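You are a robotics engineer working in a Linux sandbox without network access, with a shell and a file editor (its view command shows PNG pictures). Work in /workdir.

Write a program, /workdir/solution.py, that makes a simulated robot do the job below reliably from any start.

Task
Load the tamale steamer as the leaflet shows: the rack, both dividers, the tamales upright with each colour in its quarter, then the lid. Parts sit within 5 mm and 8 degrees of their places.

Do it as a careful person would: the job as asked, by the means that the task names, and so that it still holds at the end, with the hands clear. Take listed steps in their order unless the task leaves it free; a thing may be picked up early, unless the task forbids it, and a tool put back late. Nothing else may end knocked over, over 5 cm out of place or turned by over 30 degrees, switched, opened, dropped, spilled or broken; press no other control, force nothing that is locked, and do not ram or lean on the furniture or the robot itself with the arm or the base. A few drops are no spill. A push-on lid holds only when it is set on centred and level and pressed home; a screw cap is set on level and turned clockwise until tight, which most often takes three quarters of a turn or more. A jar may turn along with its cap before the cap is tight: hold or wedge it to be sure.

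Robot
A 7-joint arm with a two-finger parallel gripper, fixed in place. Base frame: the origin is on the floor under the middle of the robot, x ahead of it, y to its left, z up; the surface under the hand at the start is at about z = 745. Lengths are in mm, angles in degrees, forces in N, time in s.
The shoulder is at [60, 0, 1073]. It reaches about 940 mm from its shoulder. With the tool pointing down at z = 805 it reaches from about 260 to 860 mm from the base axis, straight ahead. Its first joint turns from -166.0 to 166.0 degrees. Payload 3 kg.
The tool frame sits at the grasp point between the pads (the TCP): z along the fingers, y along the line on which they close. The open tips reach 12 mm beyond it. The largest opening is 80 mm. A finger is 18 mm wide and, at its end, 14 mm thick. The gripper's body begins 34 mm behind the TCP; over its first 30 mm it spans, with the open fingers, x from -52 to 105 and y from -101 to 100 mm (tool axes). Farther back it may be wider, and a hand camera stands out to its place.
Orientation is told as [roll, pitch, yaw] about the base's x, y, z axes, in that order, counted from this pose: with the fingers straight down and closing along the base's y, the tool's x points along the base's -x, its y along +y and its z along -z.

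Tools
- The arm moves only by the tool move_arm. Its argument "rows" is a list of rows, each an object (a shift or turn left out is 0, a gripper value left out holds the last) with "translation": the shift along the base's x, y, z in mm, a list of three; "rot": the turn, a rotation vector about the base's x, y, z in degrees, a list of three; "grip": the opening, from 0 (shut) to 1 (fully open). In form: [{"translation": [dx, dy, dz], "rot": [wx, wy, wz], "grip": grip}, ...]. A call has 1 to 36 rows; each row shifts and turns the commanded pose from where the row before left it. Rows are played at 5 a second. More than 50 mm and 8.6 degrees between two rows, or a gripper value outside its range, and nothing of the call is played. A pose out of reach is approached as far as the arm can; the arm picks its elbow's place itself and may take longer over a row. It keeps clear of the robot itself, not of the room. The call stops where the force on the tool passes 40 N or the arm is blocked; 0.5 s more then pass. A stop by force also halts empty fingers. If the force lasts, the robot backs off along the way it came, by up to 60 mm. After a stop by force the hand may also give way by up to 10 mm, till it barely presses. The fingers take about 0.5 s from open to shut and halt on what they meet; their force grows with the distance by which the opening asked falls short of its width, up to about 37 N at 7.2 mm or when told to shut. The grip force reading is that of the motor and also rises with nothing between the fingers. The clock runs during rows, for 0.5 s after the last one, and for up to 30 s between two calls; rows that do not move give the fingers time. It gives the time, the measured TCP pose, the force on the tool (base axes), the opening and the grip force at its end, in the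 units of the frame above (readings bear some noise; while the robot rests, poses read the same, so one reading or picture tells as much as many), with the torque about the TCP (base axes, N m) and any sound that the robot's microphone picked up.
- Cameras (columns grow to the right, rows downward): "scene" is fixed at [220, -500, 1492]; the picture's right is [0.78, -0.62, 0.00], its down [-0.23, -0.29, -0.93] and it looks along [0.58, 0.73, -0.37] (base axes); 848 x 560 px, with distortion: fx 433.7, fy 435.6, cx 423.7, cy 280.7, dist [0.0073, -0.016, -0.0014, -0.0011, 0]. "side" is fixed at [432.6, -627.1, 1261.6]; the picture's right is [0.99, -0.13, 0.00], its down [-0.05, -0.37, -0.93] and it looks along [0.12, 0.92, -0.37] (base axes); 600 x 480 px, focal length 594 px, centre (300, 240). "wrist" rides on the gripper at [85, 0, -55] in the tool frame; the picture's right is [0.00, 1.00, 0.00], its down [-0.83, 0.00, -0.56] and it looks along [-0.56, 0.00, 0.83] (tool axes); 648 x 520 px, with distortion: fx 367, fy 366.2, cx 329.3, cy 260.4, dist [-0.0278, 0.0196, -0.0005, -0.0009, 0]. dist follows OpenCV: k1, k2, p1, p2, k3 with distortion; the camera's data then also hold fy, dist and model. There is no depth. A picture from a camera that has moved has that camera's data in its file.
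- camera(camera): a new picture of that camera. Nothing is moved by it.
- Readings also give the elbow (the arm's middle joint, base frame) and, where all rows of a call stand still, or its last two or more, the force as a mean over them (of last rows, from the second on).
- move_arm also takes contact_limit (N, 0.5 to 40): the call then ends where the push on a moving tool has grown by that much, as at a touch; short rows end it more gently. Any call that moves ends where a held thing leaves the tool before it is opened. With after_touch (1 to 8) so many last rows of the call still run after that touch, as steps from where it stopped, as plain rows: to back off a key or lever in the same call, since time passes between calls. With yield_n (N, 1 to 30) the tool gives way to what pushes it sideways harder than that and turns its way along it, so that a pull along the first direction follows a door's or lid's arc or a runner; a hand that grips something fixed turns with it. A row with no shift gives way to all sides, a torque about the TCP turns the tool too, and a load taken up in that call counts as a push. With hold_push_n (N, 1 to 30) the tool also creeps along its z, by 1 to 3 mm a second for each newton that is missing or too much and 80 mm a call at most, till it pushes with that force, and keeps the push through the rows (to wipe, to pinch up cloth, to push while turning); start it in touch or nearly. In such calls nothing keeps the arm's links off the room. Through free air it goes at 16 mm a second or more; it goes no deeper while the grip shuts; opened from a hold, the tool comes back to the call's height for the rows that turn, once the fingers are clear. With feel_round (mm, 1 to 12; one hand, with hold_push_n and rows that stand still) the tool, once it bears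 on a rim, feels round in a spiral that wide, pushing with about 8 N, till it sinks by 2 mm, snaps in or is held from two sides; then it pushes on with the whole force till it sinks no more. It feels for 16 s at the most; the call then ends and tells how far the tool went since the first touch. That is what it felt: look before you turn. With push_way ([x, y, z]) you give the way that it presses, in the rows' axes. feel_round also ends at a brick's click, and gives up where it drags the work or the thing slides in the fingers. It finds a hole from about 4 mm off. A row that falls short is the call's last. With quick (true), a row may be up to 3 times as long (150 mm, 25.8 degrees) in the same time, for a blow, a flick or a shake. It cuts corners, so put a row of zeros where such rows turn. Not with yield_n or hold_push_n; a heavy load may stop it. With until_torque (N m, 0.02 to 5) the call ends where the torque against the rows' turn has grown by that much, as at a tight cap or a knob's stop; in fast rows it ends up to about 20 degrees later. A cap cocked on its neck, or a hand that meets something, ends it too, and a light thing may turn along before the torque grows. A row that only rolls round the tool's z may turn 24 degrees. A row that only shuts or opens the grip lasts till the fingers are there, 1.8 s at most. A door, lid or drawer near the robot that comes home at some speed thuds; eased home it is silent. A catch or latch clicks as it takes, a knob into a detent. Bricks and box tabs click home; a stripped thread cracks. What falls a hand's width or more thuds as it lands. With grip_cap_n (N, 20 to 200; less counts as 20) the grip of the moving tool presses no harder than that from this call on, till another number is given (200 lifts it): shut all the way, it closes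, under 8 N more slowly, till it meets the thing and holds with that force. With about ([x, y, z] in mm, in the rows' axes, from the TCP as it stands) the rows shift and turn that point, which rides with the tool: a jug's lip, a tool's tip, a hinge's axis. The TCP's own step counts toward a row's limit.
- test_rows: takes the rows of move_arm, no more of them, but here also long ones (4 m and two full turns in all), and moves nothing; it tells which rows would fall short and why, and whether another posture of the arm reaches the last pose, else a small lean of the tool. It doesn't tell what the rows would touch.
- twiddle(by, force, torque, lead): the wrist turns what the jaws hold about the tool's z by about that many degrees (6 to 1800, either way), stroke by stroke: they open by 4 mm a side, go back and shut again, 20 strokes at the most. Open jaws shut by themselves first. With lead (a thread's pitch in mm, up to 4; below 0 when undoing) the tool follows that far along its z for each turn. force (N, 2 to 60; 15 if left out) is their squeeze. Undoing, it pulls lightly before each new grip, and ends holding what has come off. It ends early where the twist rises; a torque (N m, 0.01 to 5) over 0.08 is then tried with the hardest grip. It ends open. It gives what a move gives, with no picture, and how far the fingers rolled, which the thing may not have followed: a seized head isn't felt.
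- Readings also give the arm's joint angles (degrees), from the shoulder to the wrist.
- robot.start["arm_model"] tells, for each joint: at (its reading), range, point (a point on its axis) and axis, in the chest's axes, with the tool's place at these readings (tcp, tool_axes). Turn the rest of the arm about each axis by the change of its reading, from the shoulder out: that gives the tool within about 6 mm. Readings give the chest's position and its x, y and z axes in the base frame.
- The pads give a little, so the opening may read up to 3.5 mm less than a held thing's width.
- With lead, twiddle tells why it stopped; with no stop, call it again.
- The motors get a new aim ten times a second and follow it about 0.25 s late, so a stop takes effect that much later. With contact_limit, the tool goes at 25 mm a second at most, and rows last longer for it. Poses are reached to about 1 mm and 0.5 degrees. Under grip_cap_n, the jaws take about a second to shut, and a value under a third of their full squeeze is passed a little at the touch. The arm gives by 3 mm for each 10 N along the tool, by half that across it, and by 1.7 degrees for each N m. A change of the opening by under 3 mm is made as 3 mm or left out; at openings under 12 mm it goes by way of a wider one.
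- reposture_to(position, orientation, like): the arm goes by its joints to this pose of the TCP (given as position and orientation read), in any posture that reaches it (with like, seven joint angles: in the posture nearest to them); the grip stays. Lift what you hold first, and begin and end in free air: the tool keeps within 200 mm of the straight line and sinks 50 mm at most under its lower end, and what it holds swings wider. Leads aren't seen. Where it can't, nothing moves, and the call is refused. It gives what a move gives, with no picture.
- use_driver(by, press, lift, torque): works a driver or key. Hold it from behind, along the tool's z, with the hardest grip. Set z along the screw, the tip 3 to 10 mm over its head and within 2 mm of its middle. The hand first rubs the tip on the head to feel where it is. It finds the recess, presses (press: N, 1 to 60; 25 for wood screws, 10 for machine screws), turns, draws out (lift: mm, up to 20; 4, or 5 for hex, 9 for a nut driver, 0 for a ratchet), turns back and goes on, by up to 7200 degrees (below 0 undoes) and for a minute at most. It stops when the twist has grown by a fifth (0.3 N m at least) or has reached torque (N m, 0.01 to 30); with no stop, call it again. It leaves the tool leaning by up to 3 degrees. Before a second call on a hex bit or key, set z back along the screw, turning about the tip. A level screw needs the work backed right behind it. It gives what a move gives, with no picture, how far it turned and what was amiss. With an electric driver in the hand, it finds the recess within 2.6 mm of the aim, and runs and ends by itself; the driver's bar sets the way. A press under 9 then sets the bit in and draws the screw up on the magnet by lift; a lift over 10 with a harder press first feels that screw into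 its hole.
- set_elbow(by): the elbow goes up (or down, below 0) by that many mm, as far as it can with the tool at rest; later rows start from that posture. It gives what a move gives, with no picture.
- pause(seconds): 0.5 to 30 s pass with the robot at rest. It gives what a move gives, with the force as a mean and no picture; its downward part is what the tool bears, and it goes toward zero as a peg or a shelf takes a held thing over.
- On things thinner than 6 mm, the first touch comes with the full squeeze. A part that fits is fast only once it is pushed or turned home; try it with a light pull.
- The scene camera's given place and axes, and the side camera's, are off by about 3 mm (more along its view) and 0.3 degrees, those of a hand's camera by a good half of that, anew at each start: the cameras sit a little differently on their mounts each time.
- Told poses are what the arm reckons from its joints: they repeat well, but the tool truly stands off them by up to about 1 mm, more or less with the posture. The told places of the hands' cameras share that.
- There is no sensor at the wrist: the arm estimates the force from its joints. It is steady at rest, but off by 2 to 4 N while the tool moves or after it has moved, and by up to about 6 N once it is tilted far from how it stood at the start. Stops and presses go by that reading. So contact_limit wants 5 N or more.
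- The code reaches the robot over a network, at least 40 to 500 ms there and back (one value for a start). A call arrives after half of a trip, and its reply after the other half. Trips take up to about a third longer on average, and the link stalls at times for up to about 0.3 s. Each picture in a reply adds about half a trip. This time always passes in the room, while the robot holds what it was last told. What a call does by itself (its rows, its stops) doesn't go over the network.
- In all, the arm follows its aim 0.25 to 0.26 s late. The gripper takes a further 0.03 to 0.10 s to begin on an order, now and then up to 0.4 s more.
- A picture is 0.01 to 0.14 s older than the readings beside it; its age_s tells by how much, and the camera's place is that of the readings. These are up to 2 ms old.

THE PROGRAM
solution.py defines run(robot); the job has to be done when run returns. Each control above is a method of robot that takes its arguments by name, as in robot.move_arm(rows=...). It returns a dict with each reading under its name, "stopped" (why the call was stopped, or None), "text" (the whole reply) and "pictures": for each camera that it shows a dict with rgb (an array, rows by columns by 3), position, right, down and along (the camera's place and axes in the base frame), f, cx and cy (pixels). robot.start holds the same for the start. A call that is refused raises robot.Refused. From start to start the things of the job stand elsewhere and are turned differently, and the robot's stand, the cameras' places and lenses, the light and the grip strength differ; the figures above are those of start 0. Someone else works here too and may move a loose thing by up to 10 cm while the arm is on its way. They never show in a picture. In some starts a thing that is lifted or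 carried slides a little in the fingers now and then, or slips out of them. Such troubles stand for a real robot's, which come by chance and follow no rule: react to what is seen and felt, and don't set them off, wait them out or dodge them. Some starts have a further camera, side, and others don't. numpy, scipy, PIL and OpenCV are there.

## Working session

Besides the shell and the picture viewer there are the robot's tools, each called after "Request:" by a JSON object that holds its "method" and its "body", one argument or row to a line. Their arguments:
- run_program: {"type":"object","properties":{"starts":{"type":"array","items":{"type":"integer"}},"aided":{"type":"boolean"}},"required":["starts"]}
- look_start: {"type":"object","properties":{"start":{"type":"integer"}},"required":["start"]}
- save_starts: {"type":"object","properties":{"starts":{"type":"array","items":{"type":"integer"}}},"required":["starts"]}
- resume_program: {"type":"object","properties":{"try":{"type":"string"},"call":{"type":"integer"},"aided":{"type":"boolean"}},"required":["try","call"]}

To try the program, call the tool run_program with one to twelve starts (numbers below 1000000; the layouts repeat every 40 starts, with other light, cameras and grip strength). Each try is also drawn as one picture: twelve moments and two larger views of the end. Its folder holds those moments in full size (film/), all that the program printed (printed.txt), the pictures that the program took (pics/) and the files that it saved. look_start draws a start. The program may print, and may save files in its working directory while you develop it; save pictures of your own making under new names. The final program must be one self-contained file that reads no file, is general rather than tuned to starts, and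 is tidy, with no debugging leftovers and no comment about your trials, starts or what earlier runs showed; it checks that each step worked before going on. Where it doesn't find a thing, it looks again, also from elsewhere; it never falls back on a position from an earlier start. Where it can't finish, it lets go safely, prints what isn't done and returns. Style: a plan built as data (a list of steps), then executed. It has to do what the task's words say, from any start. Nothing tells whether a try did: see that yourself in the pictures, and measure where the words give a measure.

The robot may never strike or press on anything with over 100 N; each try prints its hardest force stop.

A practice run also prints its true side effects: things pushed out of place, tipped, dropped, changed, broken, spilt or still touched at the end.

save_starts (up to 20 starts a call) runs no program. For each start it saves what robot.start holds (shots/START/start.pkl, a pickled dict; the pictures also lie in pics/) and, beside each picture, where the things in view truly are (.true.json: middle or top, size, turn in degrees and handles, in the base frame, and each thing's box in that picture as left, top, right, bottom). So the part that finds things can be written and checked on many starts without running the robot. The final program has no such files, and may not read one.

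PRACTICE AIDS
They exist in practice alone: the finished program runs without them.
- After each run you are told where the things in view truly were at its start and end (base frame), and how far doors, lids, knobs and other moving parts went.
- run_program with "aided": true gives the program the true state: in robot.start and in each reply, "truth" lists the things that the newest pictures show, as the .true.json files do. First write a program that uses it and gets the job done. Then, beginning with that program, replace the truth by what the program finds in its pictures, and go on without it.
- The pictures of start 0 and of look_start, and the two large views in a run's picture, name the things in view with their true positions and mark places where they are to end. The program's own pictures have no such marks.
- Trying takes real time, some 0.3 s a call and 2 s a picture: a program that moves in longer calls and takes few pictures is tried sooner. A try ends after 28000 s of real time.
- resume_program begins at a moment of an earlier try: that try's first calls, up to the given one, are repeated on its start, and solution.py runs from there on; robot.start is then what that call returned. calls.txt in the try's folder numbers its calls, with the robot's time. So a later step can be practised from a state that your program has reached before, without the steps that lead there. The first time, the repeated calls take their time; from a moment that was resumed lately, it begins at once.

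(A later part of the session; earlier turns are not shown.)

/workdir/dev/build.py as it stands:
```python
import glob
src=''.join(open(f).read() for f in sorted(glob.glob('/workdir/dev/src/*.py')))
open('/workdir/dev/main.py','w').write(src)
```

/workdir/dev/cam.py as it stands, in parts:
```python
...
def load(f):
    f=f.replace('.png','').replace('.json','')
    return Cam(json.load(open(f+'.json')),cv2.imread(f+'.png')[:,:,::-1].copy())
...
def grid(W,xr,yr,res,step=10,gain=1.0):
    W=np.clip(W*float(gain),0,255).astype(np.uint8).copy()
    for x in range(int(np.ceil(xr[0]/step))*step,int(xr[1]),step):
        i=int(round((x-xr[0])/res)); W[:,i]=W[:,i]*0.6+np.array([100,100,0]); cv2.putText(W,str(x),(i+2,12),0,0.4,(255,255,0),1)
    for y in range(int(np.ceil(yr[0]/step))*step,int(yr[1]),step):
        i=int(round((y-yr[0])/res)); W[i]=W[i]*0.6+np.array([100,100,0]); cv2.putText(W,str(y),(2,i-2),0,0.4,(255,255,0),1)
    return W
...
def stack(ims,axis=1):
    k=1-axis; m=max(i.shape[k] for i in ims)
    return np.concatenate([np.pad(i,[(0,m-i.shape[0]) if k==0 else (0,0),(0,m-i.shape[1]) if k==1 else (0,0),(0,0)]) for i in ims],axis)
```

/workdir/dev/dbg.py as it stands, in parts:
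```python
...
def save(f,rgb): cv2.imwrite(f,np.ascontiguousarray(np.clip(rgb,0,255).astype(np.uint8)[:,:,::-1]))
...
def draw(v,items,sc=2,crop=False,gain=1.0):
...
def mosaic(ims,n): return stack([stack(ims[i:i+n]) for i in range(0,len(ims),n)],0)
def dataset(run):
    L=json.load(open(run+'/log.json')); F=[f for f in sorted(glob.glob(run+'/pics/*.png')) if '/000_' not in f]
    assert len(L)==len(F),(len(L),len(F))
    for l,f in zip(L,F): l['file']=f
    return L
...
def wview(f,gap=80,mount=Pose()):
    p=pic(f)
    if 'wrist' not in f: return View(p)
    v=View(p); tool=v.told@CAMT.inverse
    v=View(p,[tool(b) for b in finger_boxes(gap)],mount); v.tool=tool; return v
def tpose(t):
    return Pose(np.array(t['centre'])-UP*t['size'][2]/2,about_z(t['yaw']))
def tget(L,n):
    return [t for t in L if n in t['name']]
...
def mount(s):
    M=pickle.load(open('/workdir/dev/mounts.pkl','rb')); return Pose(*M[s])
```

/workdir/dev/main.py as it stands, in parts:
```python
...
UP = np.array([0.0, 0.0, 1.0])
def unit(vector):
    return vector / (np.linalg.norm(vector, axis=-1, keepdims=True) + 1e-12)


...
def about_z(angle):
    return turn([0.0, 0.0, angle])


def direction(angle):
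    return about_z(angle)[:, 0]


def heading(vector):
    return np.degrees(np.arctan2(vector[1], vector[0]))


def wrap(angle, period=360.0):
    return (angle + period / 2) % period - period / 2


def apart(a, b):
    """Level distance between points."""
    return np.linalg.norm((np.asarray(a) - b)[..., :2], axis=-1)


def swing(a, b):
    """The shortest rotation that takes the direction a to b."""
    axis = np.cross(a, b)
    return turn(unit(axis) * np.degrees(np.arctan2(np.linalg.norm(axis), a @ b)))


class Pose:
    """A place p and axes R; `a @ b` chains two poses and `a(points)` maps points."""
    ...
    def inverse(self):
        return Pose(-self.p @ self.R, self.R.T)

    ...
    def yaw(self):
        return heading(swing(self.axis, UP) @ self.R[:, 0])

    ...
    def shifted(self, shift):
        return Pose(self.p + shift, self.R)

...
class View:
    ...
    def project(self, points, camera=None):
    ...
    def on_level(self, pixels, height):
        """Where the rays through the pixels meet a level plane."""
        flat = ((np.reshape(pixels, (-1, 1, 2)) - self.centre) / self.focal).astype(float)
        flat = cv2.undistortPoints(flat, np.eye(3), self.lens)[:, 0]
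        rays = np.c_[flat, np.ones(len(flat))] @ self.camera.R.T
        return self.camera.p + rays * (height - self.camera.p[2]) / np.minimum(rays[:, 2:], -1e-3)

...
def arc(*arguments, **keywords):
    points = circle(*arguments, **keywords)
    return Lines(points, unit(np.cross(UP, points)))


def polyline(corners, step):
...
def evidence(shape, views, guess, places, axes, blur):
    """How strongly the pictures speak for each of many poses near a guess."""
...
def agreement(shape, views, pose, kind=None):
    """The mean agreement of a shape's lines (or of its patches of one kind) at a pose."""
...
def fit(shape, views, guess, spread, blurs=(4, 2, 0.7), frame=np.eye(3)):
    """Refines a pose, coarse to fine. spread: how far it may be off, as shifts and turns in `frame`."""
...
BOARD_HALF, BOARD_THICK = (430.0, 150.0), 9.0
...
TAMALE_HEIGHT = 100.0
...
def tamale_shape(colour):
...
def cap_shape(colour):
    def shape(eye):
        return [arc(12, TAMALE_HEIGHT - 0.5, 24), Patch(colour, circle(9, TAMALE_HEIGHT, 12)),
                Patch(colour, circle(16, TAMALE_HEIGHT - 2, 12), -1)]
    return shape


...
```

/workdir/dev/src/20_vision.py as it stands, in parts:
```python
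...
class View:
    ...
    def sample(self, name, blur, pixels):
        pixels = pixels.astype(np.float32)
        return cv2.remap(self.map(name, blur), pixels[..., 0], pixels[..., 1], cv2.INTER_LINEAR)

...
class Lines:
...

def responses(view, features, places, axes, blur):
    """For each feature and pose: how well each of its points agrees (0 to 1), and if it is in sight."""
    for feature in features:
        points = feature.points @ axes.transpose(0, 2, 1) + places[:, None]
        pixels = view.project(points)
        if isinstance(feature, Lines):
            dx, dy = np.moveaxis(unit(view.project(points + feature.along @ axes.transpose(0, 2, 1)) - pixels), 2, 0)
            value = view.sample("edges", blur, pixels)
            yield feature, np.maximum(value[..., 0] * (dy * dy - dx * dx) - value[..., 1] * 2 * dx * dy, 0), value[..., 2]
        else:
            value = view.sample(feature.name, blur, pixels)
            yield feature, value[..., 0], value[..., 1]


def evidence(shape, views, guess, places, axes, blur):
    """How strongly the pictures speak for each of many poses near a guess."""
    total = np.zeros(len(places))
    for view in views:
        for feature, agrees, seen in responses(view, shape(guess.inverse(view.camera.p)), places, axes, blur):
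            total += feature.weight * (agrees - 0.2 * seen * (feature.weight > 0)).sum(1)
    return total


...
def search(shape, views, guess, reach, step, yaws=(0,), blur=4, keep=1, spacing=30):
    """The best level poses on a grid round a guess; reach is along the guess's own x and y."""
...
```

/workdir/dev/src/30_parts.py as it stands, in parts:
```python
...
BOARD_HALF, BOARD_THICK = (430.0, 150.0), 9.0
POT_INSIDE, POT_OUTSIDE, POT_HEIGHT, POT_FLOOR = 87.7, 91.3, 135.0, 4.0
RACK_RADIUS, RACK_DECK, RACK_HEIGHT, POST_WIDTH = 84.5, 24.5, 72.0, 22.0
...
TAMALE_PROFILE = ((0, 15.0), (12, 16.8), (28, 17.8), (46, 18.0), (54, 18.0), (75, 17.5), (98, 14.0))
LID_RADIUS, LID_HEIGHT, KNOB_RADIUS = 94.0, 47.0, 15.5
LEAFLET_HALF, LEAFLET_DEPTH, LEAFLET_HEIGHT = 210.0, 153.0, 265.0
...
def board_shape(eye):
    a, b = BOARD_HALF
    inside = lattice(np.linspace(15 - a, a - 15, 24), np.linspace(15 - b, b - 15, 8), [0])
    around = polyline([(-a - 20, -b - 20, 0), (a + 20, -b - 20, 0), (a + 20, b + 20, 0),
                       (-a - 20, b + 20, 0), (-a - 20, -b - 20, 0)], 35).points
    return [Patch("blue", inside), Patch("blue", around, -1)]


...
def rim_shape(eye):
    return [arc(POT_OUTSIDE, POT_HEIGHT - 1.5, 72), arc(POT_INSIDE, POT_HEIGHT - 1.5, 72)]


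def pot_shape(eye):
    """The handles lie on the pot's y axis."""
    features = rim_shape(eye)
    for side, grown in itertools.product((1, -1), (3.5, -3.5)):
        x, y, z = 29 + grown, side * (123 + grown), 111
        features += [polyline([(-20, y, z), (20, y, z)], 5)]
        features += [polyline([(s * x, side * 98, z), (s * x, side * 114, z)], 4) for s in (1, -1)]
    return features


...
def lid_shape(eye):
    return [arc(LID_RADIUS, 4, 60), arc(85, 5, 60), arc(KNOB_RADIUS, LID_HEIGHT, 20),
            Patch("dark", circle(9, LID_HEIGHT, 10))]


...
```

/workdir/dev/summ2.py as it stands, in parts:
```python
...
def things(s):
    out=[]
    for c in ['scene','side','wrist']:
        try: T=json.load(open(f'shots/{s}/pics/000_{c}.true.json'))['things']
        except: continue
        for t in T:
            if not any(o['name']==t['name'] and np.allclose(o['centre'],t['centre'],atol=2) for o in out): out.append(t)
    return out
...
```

View /tmp/a.png

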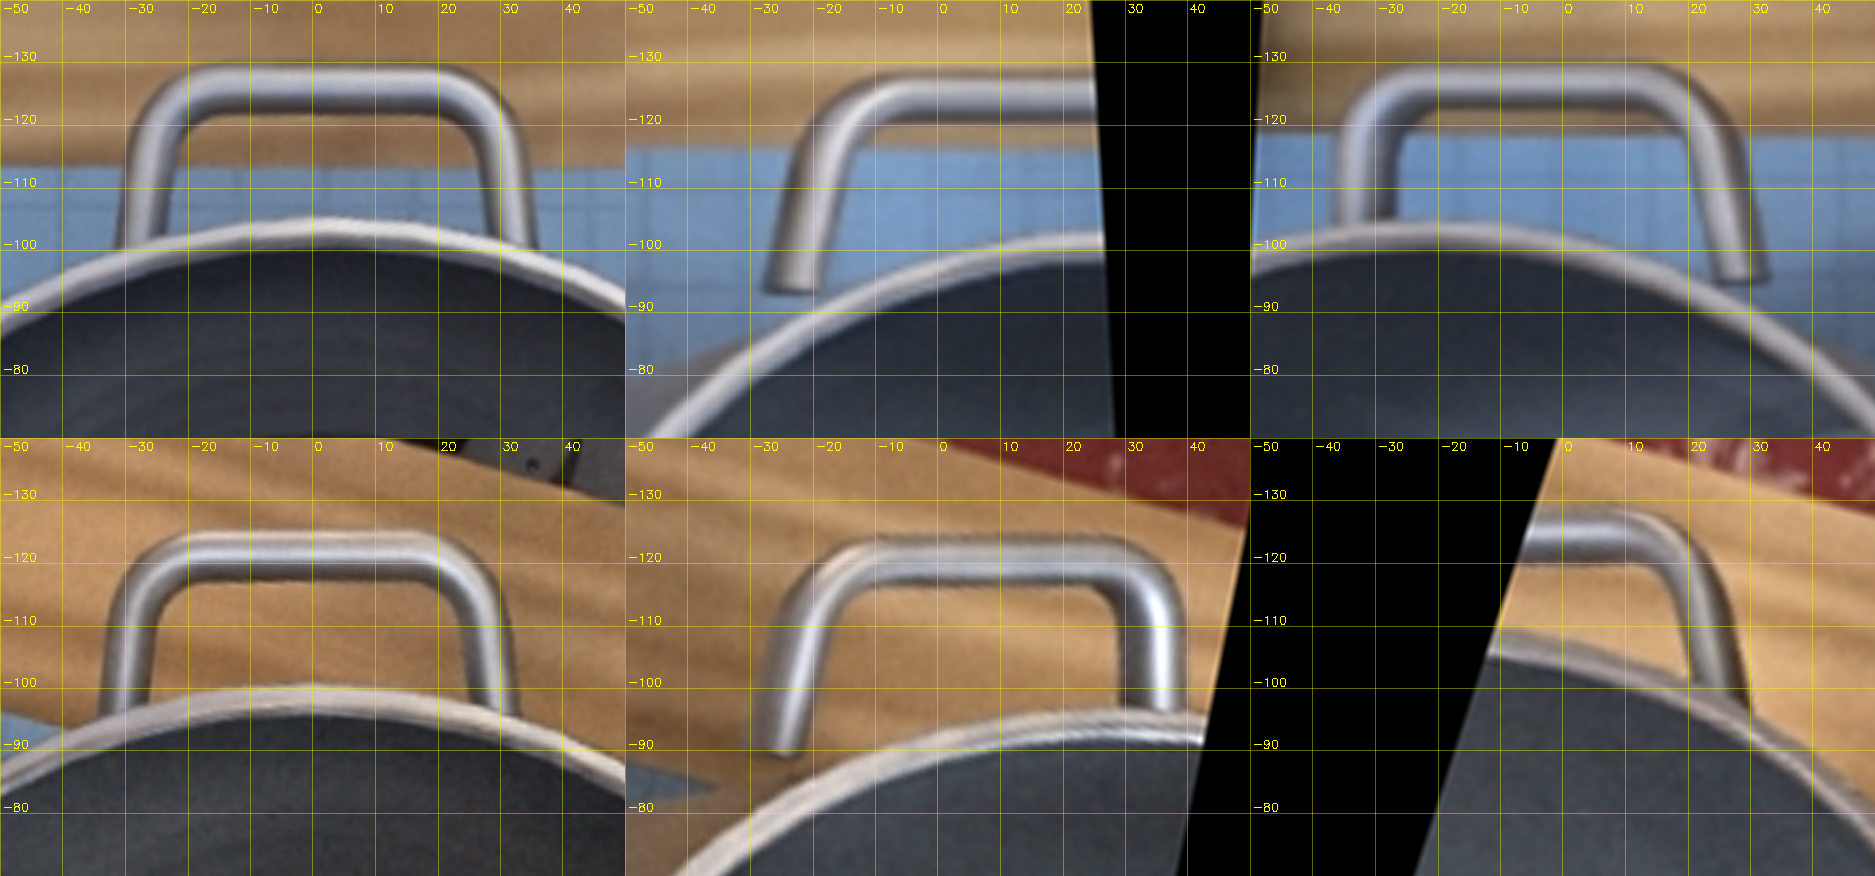

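```bash
cd /workdir && cat > /tmp/t.py <<'E'
import sys; sys.path.insert(0,'/workdir/dev')
from dbg import *
ims=[]
def polar(v,T,z):
    a,r=np.meshgrid(np.radians(np.arange(0,360,0.4)),np.arange(80,100,0.1))
    uv=v.project(T(np.stack([r*np.cos(a),r*np.sin(a),0*r+z],-1))).astype(np.float32)
    return grid(cv2.remap(v.rgb,uv[...,0],uv[...,1],cv2.INTER_CUBIC),(0,90),(80,100),0.1,5,1.2)
for s in (3,20,22,10):
    D=dataset(f'runs/010_start{s}'); m=mount(s)
    for d in [[l for l in D if l['tag']=='pot'][0],D[1]]:
        v=wview(d['file'],80,m); T=tpose(tget(d['truth'],'pot')[0]); ims.append(polar(v,T,133.5)); print(T.inverse(v.camera.p))
save('/tmp/a.png',mosaic(ims,2))
E
python3 /tmp/t.py
```

```text
[ -3.79 -17.81 355.86]
[ -3.38  -2.23 448.25]
[  2.55 -17.58 355.94]
[-11.54  38.49 445.83]
[ -0.77 -21.75 353.86]
[-142.67  -26.15  442.97]
[107.13 -77.84 381.84]
[-271.63  -69.83  436.75]
```

View /tmp/a.png

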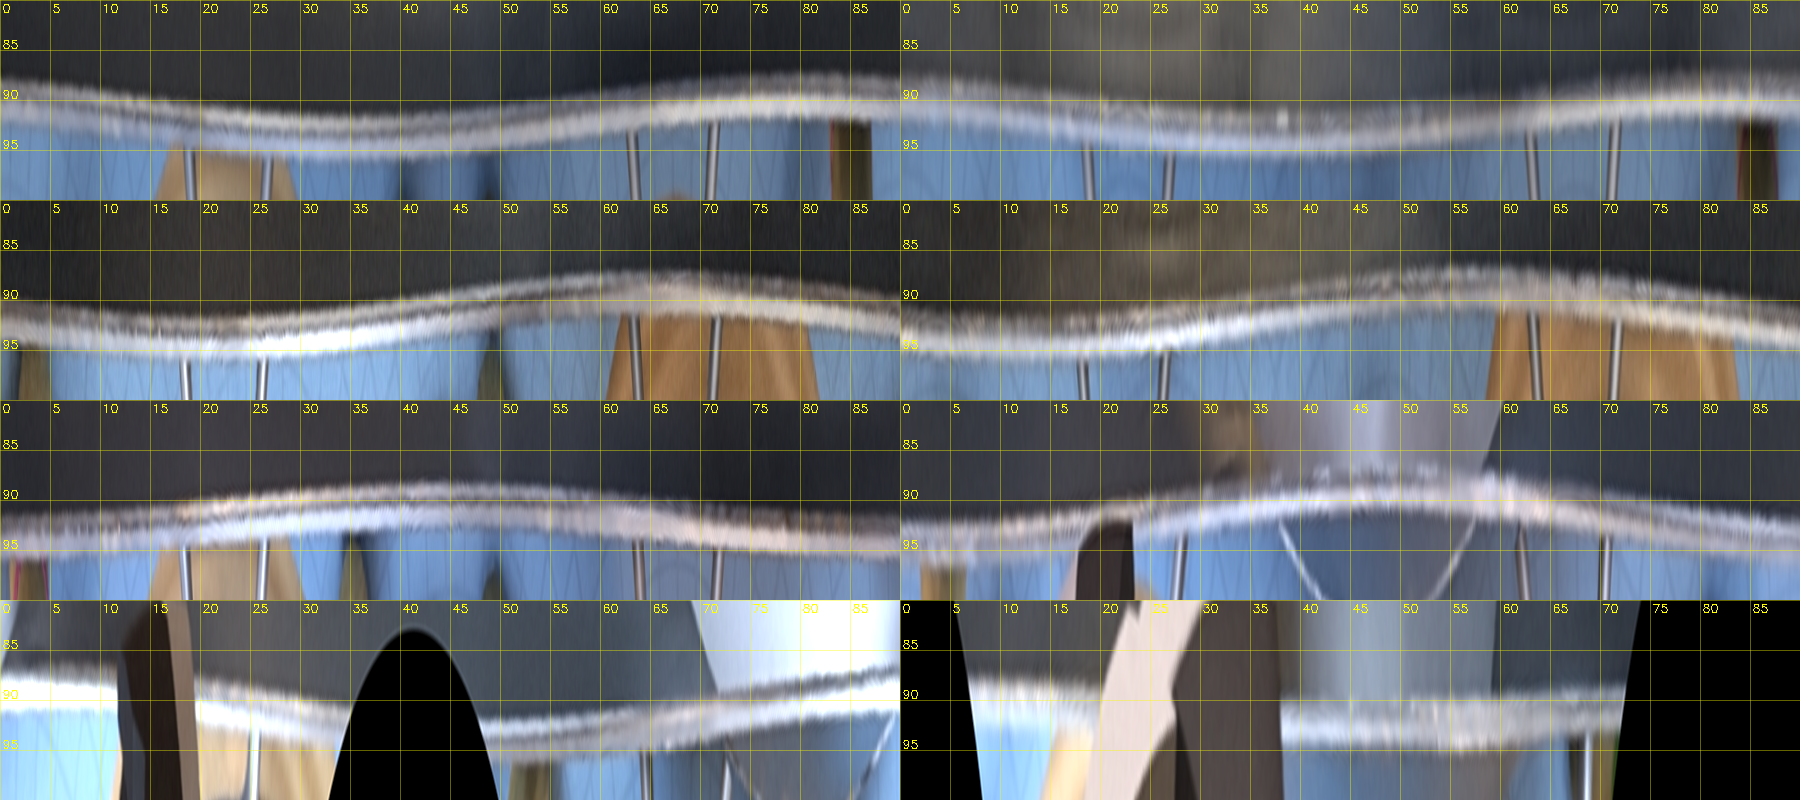

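```bash
cd /workdir && cat > /tmp/t.py <<'E'
import sys; sys.path.insert(0,'/workdir/dev')
from dbg import *
OFF={3:(0.4,1.7,-0.7),20:(2.1,1.0,-1.2),22:(0.4,-1.6,0.3),10:(-1.6,0.2,-1.7)}
def tune(make,par,data,spread,steps,rounds=3):
    par=dict(par); poses=[T for V,T in data]
    for it in range(rounds):
        poses=[fit(make(**par),V,P,spread,blurs=(0.7,)) for (V,T),P in zip(data,poses)]
        for k in steps:
            c=[par[k]+d*steps[k] for d in np.linspace(-1,1,11)]
            sc=[sum(evidence(make(**{**par,k:x}),V,P,P.p[None],P.R[None],0.7)[0] for (V,T),P in zip(data,poses)) for x in c]
            par[k]=c[int(np.argmax(sc))]
        print({k:round(v,2) for k,v in par.items()},max(sc))
    for (V,T),P in zip(data,poses): print(P.p-T.p,round(P.yaw-T.yaw,2),round(agreement(make(**par),V,P),2))
    return par,poses
def data(name,tags,starts=(3,20,22,10)):
    out=[]
    for s in starts:
        D=dataset(f'runs/010_start{s}'); m=mount(s)
        T=[t for l in D for t in tget(l['truth'],name)][0]
        out.append(([wview(l['file'],80,m) for l in D if l['tag'] in tags],tpose(T).shifted(OFF[s])))
    return out
if __name__=='__main__':
    def pot(ri,ro,zi,zo,hy,hz,hr,x0,x1):
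        def sh(eye):
            f=[arc(ro,zo,72),arc(ri,zi,72)]
            for side,g in itertools.product((1,-1),(hr,-hr)):
                f+=[polyline([(-18,side*(hy+g),hz),(18,side*(hy+g),hz)],3)]
                f+=[polyline([(s*(x0+g),side*98,hz),(s*(x1+g),side*112,hz)],3) for s in(1,-1)]
            return f
        return sh
    d=data('pot',('pot','survey'))
    par,poses=tune(pot,dict(ri=89,ro=93.2,zi=135,zo=135,hy=122.7,hz=112.5,hr=3.8,x0=29.5,x1=27.5),d,[1,1,0,0,0,1],dict(ri=1,ro=1,zi=1,zo=1,hy=1.5,hz=2,hr=.5,x0=1.5,x1=1.5))
    ims=[draw(d[1][0][-1],[(pot(**par),poses[1])],2,True,1.3)]
    def lid(ro,zo,ri,zi,kr,kz):
        return lambda eye:[arc(ro,zo,60),arc(ri,zi,60),arc(kr,kz,30)]
    d=data('lid',('lid',))
    for i,s in enumerate((3,20,22,10)): d[i][0].append(data('lid',('survey',),(s,))[0][0][-1])
    par,poses=tune(lid,dict(ro=94,zo=4,ri=85,zi=5,kr=15.5,kz=47),d,[1,1,0,0,0,0],dict(ro=1.5,zo=3,ri=1.5,zi=3,kr=1,kz=3))
    ims+=[draw(v,[(lid(**par),poses[1])],2,True,1.3) for v in d[1][0]]
    save('/tmp/a.png',mosaic(ims,3))
E
cp /tmp/t.py dev/tune.py; python3 /tmp/t.py
```

```text
{'ri': np.float64(89.0), 'ro': np.float64(93.4), 'zi': np.float64(135.2), 'zo': np.float64(135.4), 'hy': np.float64(121.2), 'hz': np.float64(111.7), 'hr': np.float64(3.8), 'x0': np.float64(29.2), 'x1': np.float64(26.9)} 1254.0306463607085
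{'ri': np.float64(89.0), 'ro': np.float64(93.2), 'zi': np.float64(135.2), 'zo': np.float64(135.8), 'hy': np.float64(120.9), 'hz': np.float64(111.7), 'hr': np.float64(3.8), 'x0': np.float64(29.5), 'x1': np.float64(26.9)} 1280.8846670183061
{'ri': np.float64(89.0), 'ro': np.float64(93.2), 'zi': np.float64(135.2), 'zo': np.float64(135.8), 'hy': np.float64(120.9), 'hz': np.float64(111.7), 'hr': np.float64(3.8), 'x0': np.float64(29.5), 'x1': np.float64(26.9)} 1284.5456774823706
[-0.64  0.22  0.  ] 0.32 0.62
[-0.08 -0.51  0.  ] -0.44 0.64
[0.75 0.47 0.  ] 0.29 0.67
[-0.13  0.77  0.  ] 0.27 0.66
{'ro': np.float64(95.2), 'zo': np.float64(7.0), 'ri': np.float64(84.1), 'zi': np.float64(7.4), 'kr': np.float64(15.5), 'kz': np.float64(44.0)} 658.9636841280357
{'ro': np.float64(94.9), 'zo': np.float64(7.0), 'ri': np.float64(83.8), 'zi': np.float64(7.4), 'kr': np.float64(15.7), 'kz': np.float64(42.8)} 748.2277343086781
{'ro': np.float64(94.9), 'zo': np.float64(7.0), 'ri': np.float64(83.8), 'zi': np.float64(7.4), 'kr': np.float64(16.1), 'kz': np.float64(41.0)} 763.1809491481068
[ 0.96 -0.89  0.  ] 0.0 1.15
[-0.66 -1.36  0.  ] 0.0 1.07
[1.58 0.91 0.  ] 0.0 0.82
[ 3.09 -0.64  0.  ] 0.0 0.9
```

View /tmp/a.png

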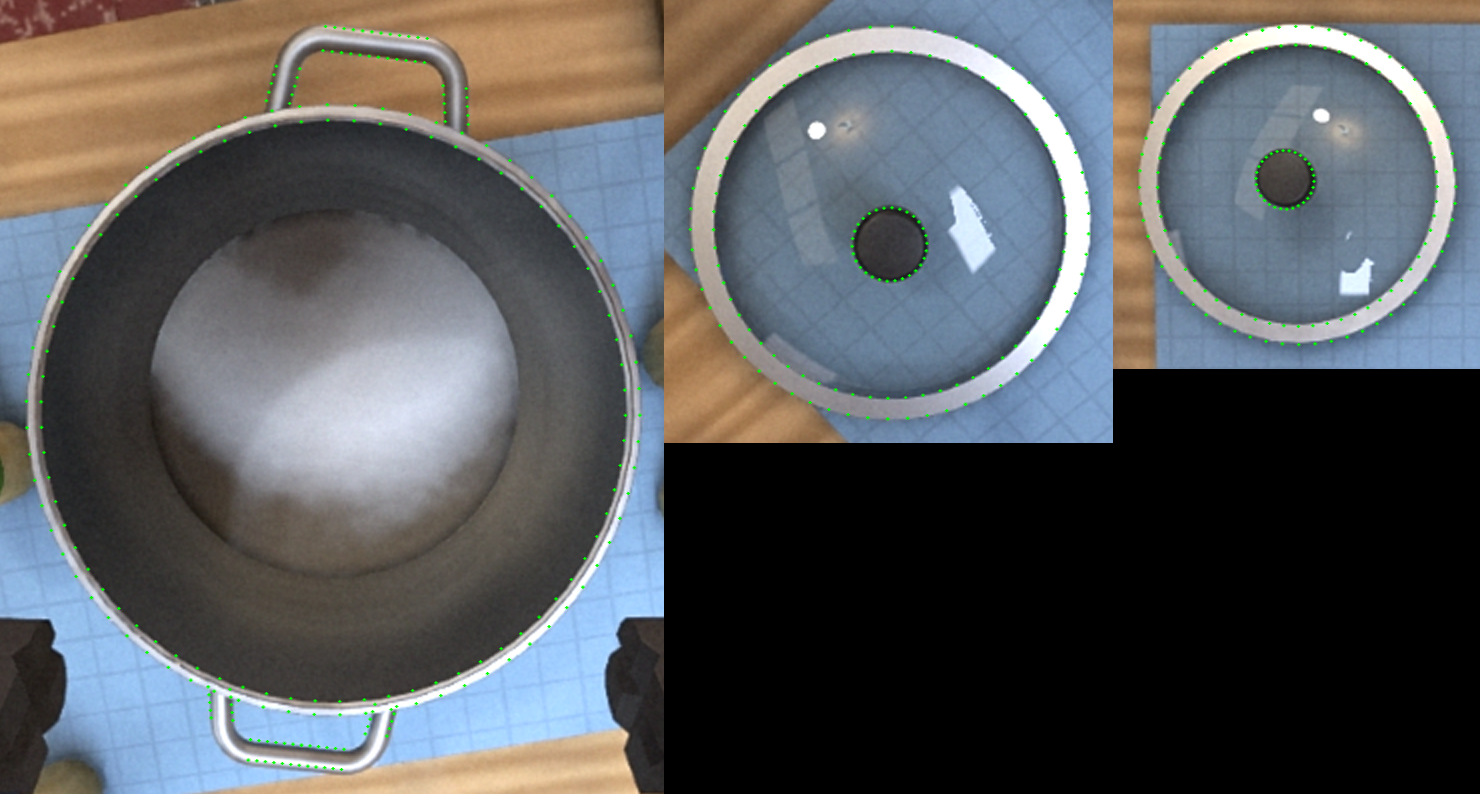

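```bash
cd /workdir && python3 - <<'E'
import re
f='dev/src/30_parts.py'; s=open(f).read()
s=s.replace('87.7, 91.3, 135.0, 4.0','89.0, 93.2, 135.0, 4.0')
s=s.replace('arc(POT_OUTSIDE, POT_HEIGHT - 1.5, 72), arc(POT_INSIDE, POT_HEIGHT - 1.5, 72)','arc(POT_OUTSIDE, POT_HEIGHT + 0.5, 72), arc(POT_INSIDE, POT_HEIGHT, 72)')
s=s.replace('''    for side, grown in itertools.product((1, -1), (3.5, -3.5)):
        x, y, z = 29 + grown, side * (123 + grown), 111
        features += [polyline([(-20, y, z), (20, y, z)], 5)]
        features += [polyline([(s * x, side * 98, z), (s * x, side * 114, z)], 4) for s in (1, -1)]
''','''    for side, tube in itertools.product((1, -1), (3.8, -3.8)):
        features += [polyline([(x, side * (121 + tube), 112) for x in (-18, 18)], 5)]
        features += [polyline([(s * (29.5 + tube), side * 98, 112), (s * (27 + tube), side * 112, 112)], 3)
                     for s in (1, -1)]
''')
s=s.replace('94.0, 47.0, 15.5','94.9, 47.0, 16.0')
s=s.replace('arc(LID_RADIUS, 4, 60), arc(85, 5, 60), arc(KNOB_RADIUS, LID_HEIGHT, 20)','arc(LID_RADIUS, 7, 60), arc(83.8, 7.5, 60), arc(KNOB_RADIUS, LID_HEIGHT - 4, 20)')
open(f,'w').write(s)
f='dev/src/20_vision.py'; s=open(f).read()
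old=s[s.index('def responses('):s.index('def evidence(')]
new='''def responses(view, features, places, axes, blur):
    """For each feature and pose: how well each of its points agrees (0 to 1), and if it is in sight."""
    lines = [f for f in features if isinstance(f, Lines)]
    if lines:
        lines = [Lines(np.concatenate([f.points for f in lines]), np.concatenate([f.along for f in lines]))]
    for feature in lines + [f for f in features if isinstance(f, Patch)]:
        points = feature.points @ axes.transpose(0, 2, 1) + places[:, None]
        pixels = view.project(points)
        if isinstance(feature, Lines):
            dx, dy = np.moveaxis(unit(view.project(points + feature.along @ axes.transpose(0, 2, 1)) - pixels), 2, 0)
            value = view.sample("edges", blur, pixels)
            yield feature, np.maximum(value[..., 0] * (dy * dy - dx * dx) - value[..., 1] * 2 * dx * dy, 0), value[..., 2]
        else:
            value = view.sample(feature.name, blur, pixels)
            yield feature, value[..., 0], value[..., 1]


'''
s=s.replace(old,new)
open(f,'w').write(s)
E
cat >> dev/src/35_find.py <<'E'
def find_board(views, height):
    """The board's pose, with its y axis pointing away from the robot, or None."""
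    board = search(board_shape, views, Pose((400, 0, height)), (400, 640), 40, np.arange(0, 180, 10))[0]
    board = fit(board_shape, views, board, (30, 30, 0, 0, 0, 6), blurs=(4, 2))
    board = fit(board_outline, views, board, (8, 8, 0, 0, 0, 2))
    if agreement(board_shape, views, board, "blue") < 0.25:
        return None
    return board if board.R[:, 1] @ board.p > 0 else board @ Pose(R=about_z(180))


E
cat > /tmp/t.py <<'E'
import sys; sys.path.insert(0,'/workdir/dev')
from dbg import *
from summ2 import things
import time,os
for s in range(40):
    st=pickle.load(open(f'shots/{s}/start.pkl','rb')); T=things(s); ld=tget(T,'lower')[0]
    B=tpose(ld)@Pose([335,-75,0])
    V=[wview(f'shots/{s}/pics/000_{c}') for c in ('scene','wrist')]
    t=time.time(); b=find_board(V,754)
    ch=[]
    for v in V:
        uv=v.project(B(board_shape(0)[0].points)); ok=v.sample('blue',0,uv[None])[0,:,0]>.5; uv=uv[ok].round().astype(int)
        c=np.log(v.rgb[uv[:,1],uv[:,0]]+4); ch+=[np.median(c[:,0]-c[:,1]),np.median(c[:,2]-c[:,1]),np.median(v.rgb[uv[:,1],uv[:,0],1])/255]
    print(s,None if b is None else (B.inverse(b.p)[:2].round(),round(wrap(b.yaw-B.yaw),1).item(),round(agreement(board_shape,V,b,'blue'),2).item()),np.array(ch),round(time.time()-t,1))
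E
python3 /tmp/t.py
```

```text
0 (array([2., 3.]), 0.5, 0.6000000238418579) [-0.23  0.19  0.78 -0.18  0.2   0.64] 2.1
1 (array([ 2., -1.]), -0.3, 0.47999998927116394) [-0.21  0.16  0.8  -0.28  0.19  0.8 ] 1.4
2 (array([-5., -1.]), -0.2, 0.6600000262260437) [-0.26  0.27  0.67 -0.23  0.26  0.5 ] 1.5
3 (array([-1.,  2.]), -0.3, 0.6899999976158142) [-0.23  0.23  0.65 -0.25  0.24  0.45] 1.4
4 (array([-3.,  0.]), 0.1, 0.5) [-0.24  0.2   0.56 -0.2   0.2   0.59] 1.4
5 (array([0., 0.]), 0.0, 0.6200000047683716) [-0.22  0.21  0.59 -0.24  0.23  0.5 ] 1.6
6 (array([8., 1.]), 0.4, 0.5099999904632568) [-0.16  0.16  0.62 -0.21  0.18  0.49] 1.9
7 (array([-2., -0.]), -0.1, 0.5) [-0.18  0.23  0.53 -0.17  0.18  0.54] 1.9
8 (array([4., 1.]), -0.1, 0.6200000047683716) [-0.21  0.22  0.7  -0.22  0.22  0.55] 1.9
9 (array([-4., -3.]), -0.0, 0.699999988079071) [-0.32  0.25  0.69 -0.28  0.23  0.71] 1.8
10 (array([ 2., -4.]), -1.7, 0.5299999713897705) [-0.24  0.22  0.67 -0.23  0.22  0.62] 1.8
11 (array([ 6., -1.]), -0.1, 0.5699999928474426) [-0.23  0.25  0.48 -0.23  0.23  0.54] 1.8
12 (array([-4.,  1.]), 0.2, 0.6200000047683716) [-0.25  0.25  0.51 -0.23  0.23  0.54] 1.9
13 (array([4., 1.]), -0.5, 0.6800000071525574) [-0.28  0.25  0.65 -0.28  0.24  0.71] 1.7
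14 (array([-1.,  1.]), 0.2, 0.6600000262260437) [-0.26  0.24  0.67 -0.27  0.24  0.65] 1.3
15 (array([3., 0.]), -0.1, 0.5299999713897705) [-0.21  0.22  0.69 -0.24  0.25  0.56] 1.3
16 (array([-3., -2.]), -0.3, 0.5199999809265137) [-0.18  0.17  0.53 -0.21  0.19  0.43] 1.4
17 (array([-1., -1.]), 0.3, 0.6800000071525574) [-0.25  0.26  0.48 -0.24  0.26  0.46] 1.7
18 (array([-0., -1.]), -1.5, 0.6499999761581421) [-0.23  0.21  0.62 -0.23  0.22  0.57] 1.7
19 (array([ 1., -0.]), 0.3, 0.6899999976158142) [-0.26  0.24  0.67 -0.28  0.27  0.5 ] 1.7
20 (array([1., 1.]), -0.1, 0.5899999737739563) [-0.23  0.21  0.53 -0.22  0.2   0.48] 1.7
21 (array([2., 3.]), -0.1, 0.5799999833106995) [-0.25  0.22  0.6  -0.27  0.22  0.53] 1.8
22 (array([2., 1.]), 0.2, 0.5799999833106995) [-0.22  0.26  0.64 -0.22  0.23  0.61] 1.7
23 (array([ 1., -2.]), -0.6, 0.550000011920929) [-0.22  0.27  0.55 -0.27  0.29  0.5 ] 1.4
24 (array([1., 3.]), 0.4, 0.6399999856948853) [-0.25  0.21  0.63 -0.28  0.22  0.5 ] 1.7
25 (array([ 2., -0.]), -0.0, 0.7300000190734863) [-0.3   0.28  0.6  -0.27  0.26  0.55] 1.4
26 (array([ 3., -5.]), -0.1, 0.6200000047683716) [-0.24  0.24  0.57 -0.24  0.23  0.5 ] 1.4
27 (array([-3., -3.]), 0.1, 0.4699999988079071) [-0.15  0.17  0.61 -0.19  0.16  0.57] 1.8
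28 (array([3., 0.]), -0.1, 0.6899999976158142) [-0.28  0.25  0.65 -0.27  0.26  0.64] 1.7
29 (array([-3.,  2.]), -0.2, 0.6000000238418579) [-0.2   0.19  0.62 -0.2   0.18  0.56] 1.8
30 (array([2., 3.]), 0.2, 0.5799999833106995) [-0.24  0.22  0.58 -0.23  0.21  0.49] 1.7
31 (array([1., 3.]), 0.3, 0.5799999833106995) [-0.23  0.22  0.56 -0.21  0.21  0.45] 1.7
32 (array([2., 1.]), -0.6, 0.5799999833106995) [-0.25  0.2   0.73 -0.23  0.17  0.78] 1.4
33 (array([-1., -3.]), -0.2, 0.6100000143051147) [-0.18  0.18  0.53 -0.24  0.21  0.45] 1.3
34 (array([ 5., -0.]), 0.2, 0.5899999737739563) [-0.17  0.18  0.59 -0.21  0.16  0.56] 1.5
35 (array([-1., -3.]), 0.0, 0.75) [-0.25  0.24  0.58 -0.25  0.24  0.54] 1.7
36 (array([-3., -1.]), 0.2, 0.550000011920929) [-0.17  0.19  0.59 -0.24  0.23  0.44] 1.8
37 (array([-0.,  1.]), 0.0, 0.6700000166893005) [-0.29  0.29  0.64 -0.29  0.29  0.51] 1.9
38 (array([-0.,  2.]), -0.6, 0.6700000166893005) [-0.25  0.25  0.55 -0.25  0.26  0.52] 1.9
39 (array([ 0., -2.]), -0.2, 0.550000011920929) [-0.2   0.23  0.6  -0.28  0.29  0.45] 1.7
```

```bash
cd /workdir && cat >> dev/src/35_find.py <<'E'
LEVEL = (4, 4, 0, 0, 0, 0)


def on_board(board, point):
    return bool(np.all(np.abs(board.inverse(point)[:2]) < BOARD_HALF))


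def ground(board, point):
    """Height of the board or of the table under a point."""
    return board.p[2] - (0 if on_board(board, point) else BOARD_THICK)


def best_fit(shape, views, guesses, spread, least, **keywords):
    """The best of the refined guesses, or None if even that agrees too little with the pictures."""
    poses = [fit(shape, views, guess, spread, **keywords) for guess in guesses]
    best = max(poses, key=lambda pose: evidence(shape, views, pose, pose.p[None], pose.R[None], 0.7)[0])
    return best if max(agreement(shape, [view], best) for view in views) > least else None


def find_pot(views, near, reach):
    """The pot's pose, turned as nearly like `near` as its two handles allow, or None."""
    guesses = [fit(rim_shape, views, guess, LEVEL, blurs=(2,))
               for guess in search(rim_shape, views, near, reach, 6, keep=2)]
    guesses = [search(pot_shape, views, guess, (0, 0), 1, np.arange(-90, 90, 1.5), blur=2)[0] for guess in guesses]
    return best_fit(pot_shape, views, guesses, (2.5, 2.5, 0, 0, 0, 1.5), 0.4, blurs=(2, 0.7))


def find_rack(views, near, reach):
    """A rough place of the rack, or None."""
    guesses = search(rack_shape, views, near.shifted(-3 * UP), reach, 8, keep=2)
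    rack = best_fit(rack_shape, views, guesses, (5, 5, 3, 2, 2, 0), 0.4)
    return rack if rack and max(agreement(rack_shape, [view], rack, "grey") for view in views) > 0.5 else None


def find_lid(views, near, reach):
    guesses = search(lid_shape, views, near, reach, 8, keep=2)
    return best_fit(lid_shape, views, guesses, (4, 4, 3, 1.5, 1.5, 0), 0.45)


def find_leaflet(views, board):
    near = board @ Pose((0, 230, -BOARD_THICK))
    guess = search(leaflet_shape, views, near, (240, 100), 16, np.arange(-24, 25, 6))
    return best_fit(leaflet_shape, views, guess, (12, 12, 0, 0, 0, 4), 0.3)


def find_divider(views, near, reach):
    guesses = search(divider_shape, views, near, reach, 3, (-3, 0, 3), blur=2, keep=2, spacing=6)
    return best_fit(divider_shape, views, guesses, (2, 2, 0, 0, 0, 1.2), 0.35, blurs=(2, 0.7))


def lying(middle, yaw):
    """A tamale on its side, its cap towards yaw."""
    return Pose(middle - TAMALE_HEIGHT / 2 * direction(yaw), swing(UP, direction(yaw)))


def middle_of(tamale):
    return tamale(TAMALE_HEIGHT / 2 * UP)


def is_tamale(view, colour, pose):
    shape = tamale_shape(colour)
    return (agreement(shape, [view], pose) > 0.22 and agreement(shape, [view], pose, colour) > 0.35
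            and agreement(shape, [view], pose, "husk") > 0.3)


def find_tamales(view, colour, board):
    """The poses of the tamales of one colour that stand or lie on the board or the table."""
    shape, found, blobs = tamale_shape(colour), [], []
    for blob in view.blobs(colour, 14, 12000):
        local = board.inverse(view.on_level(blob, board.p[2] + 50)[0])
        if abs(local[0]) < 560 and -330 < local[1] < 420:
            blobs.append(blob)
    for blob in blobs:
        height = ground(board, view.on_level(blob, board.p[2] + TAMALE_HEIGHT)[0])
        guess = Pose(view.on_level(blob, height + TAMALE_HEIGHT)[0] - TAMALE_HEIGHT * UP)
        if agreement(shape, [view], guess, colour) > 0.3 and agreement(shape, [view], guess, "husk") > 0.3:
            pose = fit(shape, [view], guess, (2, 2, 0, 0, 0, 0), blurs=(2, 0.7))
            if is_tamale(view, colour, pose) and agreement(cap_shape(colour), [view], pose) > 0.35:
                found.append(pose)
    for blob in blobs:
        axes = [view.project(pose(np.linspace(0, TAMALE_HEIGHT, 11)[:, None] * UP)) for pose in found]
        middle = view.on_level(blob, board.p[2] + 25)[0]
        scale = view.focal[0] / np.linalg.norm(middle - view.camera.p)
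        if any(apart(axis, blob).min() < 24 * scale for axis in axes):
            continue
        middle = view.on_level(blob, ground(board, middle) + 19)[0]
        middle += 13 * unit((middle - view.camera.p) * (1, 1, 0)) * 0
        guesses = [lying(middle, yaw) for yaw in range(0, 360, 15)]
        guess = max(guesses, key=lambda g: evidence(shape, [view], g, g.p[None], g.R[None], 2)[0])
        if agreement(shape, [view], guess, "husk") > 0.4:
            ends = [guess, lying(middle, heading(-guess.axis))]
            pose = best_fit(shape, [view], ends, (5, 5, 2, 2, 2, 5), 0.3, blurs=(2, 0.7))
            if pose and is_tamale(view, colour, pose):
                found.append(pose)
    return found


E
cat > /tmp/t.py <<'E'
import sys; sys.path.insert(0,'/workdir/dev')
from dbg import *
import time
ims=[]
for s in (3,20,22,10):
    D=dataset(f'runs/010_start{s}'); m=mount(s); T=[t for l in D for t in l['truth']]
    V=[wview(l['file'],80,m) for l in D[:3]]
    B=tpose(tget(T,'lower')[0])@Pose([335,-75,0]); items=[]
    for n,f,sh in [('pot',lambda:find_pot(V,B,(300,170)),pot_shape),('rack',lambda:find_rack(V,B,(480,200)),rack_shape),('lid',lambda:find_lid(V,B,(480,200)),lid_shape),('leaflet',lambda:find_leaflet(V,B),leaflet_shape),
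       ('lower',lambda:find_divider(V,B@Pose([-330,80,0]),(18,18)),divider_shape),('upper',lambda:find_divider(V,B@Pose([-330,120,0]),(18,18)),divider_shape)]:
        t=time.time(); p=f(); G=tpose(tget(T,n)[0])
        print(s,n,None if p is None else (G.inverse(p.p).round(1),round(wrap(p.yaw-G.yaw,180),1).item(),np.array([agreement(sh,[v],p) for v in V])),round(time.time()-t,1))
        if p: items.append((sh,p))
    for l in D:
      if l['tag'] in('survey','over','lying'):
        v=wview(l['file'],80,m); t=time.time(); out=[]
        for c in ('green','red','pink','yellow'):
            for p in find_tamales(v,c,B):
                g=min(tget(T,c),key=lambda t:np.linalg.norm(t['centre']-middle_of(p))); sh=tamale_shape(c)
                out.append(f"{c[0]}{'L' if p.tilt>45 else ''}{'!' if (p.tilt>45)!=(g['tilt']>45) else ''} {np.linalg.norm(g['centre']-middle_of(p)):.1f} ({agreement(sh,[v],p):.2f},{agreement(sh,[v],p,c):.2f})"+(f" cap{wrap(heading(p.axis)-B.yaw):.0f}" if p.tilt>45 else ''))
                if l['tag']=='survey': items.append((sh,p))
        print('  ',l['tag'],'|'.join(out),round(time.time()-t,1))
    if s==20: ims+=[draw(v,items,1.5,False,1.2) for v in V[::2]]
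save('/tmp/a.png',mosaic(ims,2))
E
python3 /tmp/t.py
```

```text
3 pot (array([-1.5,  0.8,  0.5]), 0.5, array([0.51, 0.59, 0.45])) 3.2
3 rack (array([-4.1, -0.8, -0.2]), -40.0, array([1.15, 0.86, 0.  ])) 1.2
3 lid (array([-1.7,  1. , -0.2]), 89.0, array([0.  , 0.88, 1.07])) 1.9
3 leaflet (array([ -0.7, -91.8,  -0.5]), 0.2, array([0.61, 0.69, 0.32])) 1.0
3 lower (array([-1.3,  0.6,  0. ]), 0.3, array([0.8 , 0.53, 0.  ])) 0.4
3 upper (array([-1. , -0.3,  0. ]), -0.2, array([0.83, 0.8 , 0.  ])) 0.4
   survey g 2.2 (0.59,0.55)|r 1.8 (0.53,0.72)|r 1.1 (0.62,0.65)|p 2.4 (0.32,0.54) 1.4
   survey g 1.0 (0.58,0.81)|r 1.3 (0.55,0.80)|p 1.3 (0.37,0.53)|p 1.1 (0.37,0.73)|y 2.3 (0.45,0.75) 2.7
   survey gL 2.2 (0.70,1.00) cap90|p 0.8 (0.34,0.52)|y 1.9 (0.41,0.60)|y 0.9 (0.40,0.57) 1.6
   over gL 2.1 (0.70,1.00) cap90|p 1.6 (0.34,0.55)|y 1.8 (0.40,0.61)|y 0.9 (0.42,0.57) 2.2
   lying gL 1.4 (0.65,1.00) cap90|y 1.1 (0.37,0.96) 0.6
20 pot (array([1.1, 2.1, 0.5]), -1.1, array([0.54, 0.58, 0.63])) 2.8
20 rack (array([382.4, -52.3, -11.2]), -23.0, array([0.44, 0.43, 0.56])) 1.2
20 lid (array([0.1, 1.9, 0.5]), 81.0, array([0.  , 0.75, 1.07])) 1.6
20 leaflet (array([  3.1, -93.3,  -0.5]), 0.2, array([0.52, 0.71, 0.13])) 0.9
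20 lower (array([2.5, 0.4, 0. ]), -0.0, array([0.89, 0.76, 0.  ])) 0.4
20 upper (array([2.2, 0.2, 0. ]), -0.1, array([0.88, 0.91, 0.  ])) 0.4
   survey g 0.8 (0.61,0.54)|r 1.6 (0.64,0.54)|rL 63.0 (0.54,0.83) cap91|p 1.2 (0.31,0.54) 1.1
   survey g 1.6 (0.59,0.68)|g 3.3 (0.57,0.76)|r 4.1 (0.63,0.84)|rL 2.1 (0.83,1.00) cap-90|p 3.0 (0.36,0.77)|y 1.7 (0.49,0.86) 1.2
   survey g 1.8 (0.52,0.55)|p 1.4 (0.36,0.60)|y 1.7 (0.36,0.55)|yL 2.4 (0.58,1.00) cap91 1.2
   over rL 3.8 (0.86,1.00) cap-89|p 1.7 (0.48,0.96) 1.3
   lying r 2.8 (0.57,0.94)|rL 3.4 (0.86,1.00) cap-89|p 1.6 (0.43,0.96) 1.1
   over p 0.8 (0.33,0.55)|yL 1.3 (0.69,1.00) cap91 0.9
   lying p 1.8 (0.40,0.96)|yL 1.6 (0.64,1.00) cap92 1.0
22 pot (array([1.6, 0.5, 0.5]), 0.2, array([0.63, 0.72, 0.61])) 2.6
22 rack (array([ 5.1, -1.9, -0.3]), -6.0, array([1.04, 1.07, 0.84])) 1.1
22 lid (array([-718.8,  -37.7,   14.5]), 0.0, array([0.47, 0.49, 0.42])) 1.5
22 leaflet (array([ -0. , -93.3,  -0.5]), 0.6, array([0.69, 0.78, 0.61])) 0.6
22 lower (array([ 0.2, -1.8,  0. ]), 0.4, array([0.71, 0.63, 0.56])) 0.2
22 upper (array([ 0.2, -2.4,  0. ]), 0.3, array([0.8 , 0.75, 0.67])) 0.2
   survey g 0.7 (0.56,0.55)|rL 59.3 (0.40,0.66) cap87|rL! 59.4 (0.30,0.38) cap-123|p 2.1 (0.34,0.59) 2.5
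   survey g 1.8 (0.54,0.54)|r 0.6 (0.63,0.67)|y 0.9 (0.52,0.91)|yL 5.8 (0.65,1.00) cap-92 2.3
   survey g 2.2 (0.59,0.90)|g 2.3 (0.61,0.55)|r 1.5 (0.64,0.65)|rL 2.9 (0.77,1.00) cap-92|p 2.9 (0.30,0.52)|y 0.5 (0.53,0.91)|yL 4.6 (0.60,1.00) cap-91 2.5
   over rL 2.0 (0.86,1.00) cap-92 1.1
   lying rL 1.1 (0.84,1.00) cap-92 1.4
   over yL 2.1 (0.65,1.00) cap-91 1.3
   lying g 0.3 (0.57,0.96)|yL 1.9 (0.53,0.87) cap-93 3.9
10 pot (array([-3.1, -0.4,  0.5]), 0.0, array([0.67, 0.65, 0.69])) 3.0
10 rack (array([-2.3, -1.8, -2.6]), 73.0, array([1.07, 1.09, 1.09])) 1.1
10 lid (array([  19.4, -674.7,   12.7]), 84.0, array([0.5 , 0.52, 0.49])) 1.6
10 leaflet (array([ -2.4, -94. ,  -0.5]), -0.3, array([0.65, 0.66, 0.8 ])) 0.8
10 lower (array([-2.4, -0.9,  0. ]), 0.2, array([0.71, 0.7 , 0.64])) 0.3
10 upper (array([-1.7, -2.6,  0. ]), -0.6, array([0.83, 0.89, 0.7 ])) 0.3
   survey g 3.7 (0.60,0.54)|r 2.4 (0.52,0.80)|r 2.6 (0.55,0.54) 1.0
   survey g 3.4 (0.57,0.54)|r 1.9 (0.53,0.82)|r 2.4 (0.52,0.54) 1.1
   survey g 3.1 (0.57,0.54)|r 1.8 (0.54,0.65)|r 1.6 (0.53,0.54)|rL! 300.5 (0.30,0.51) cap179 3.0
```

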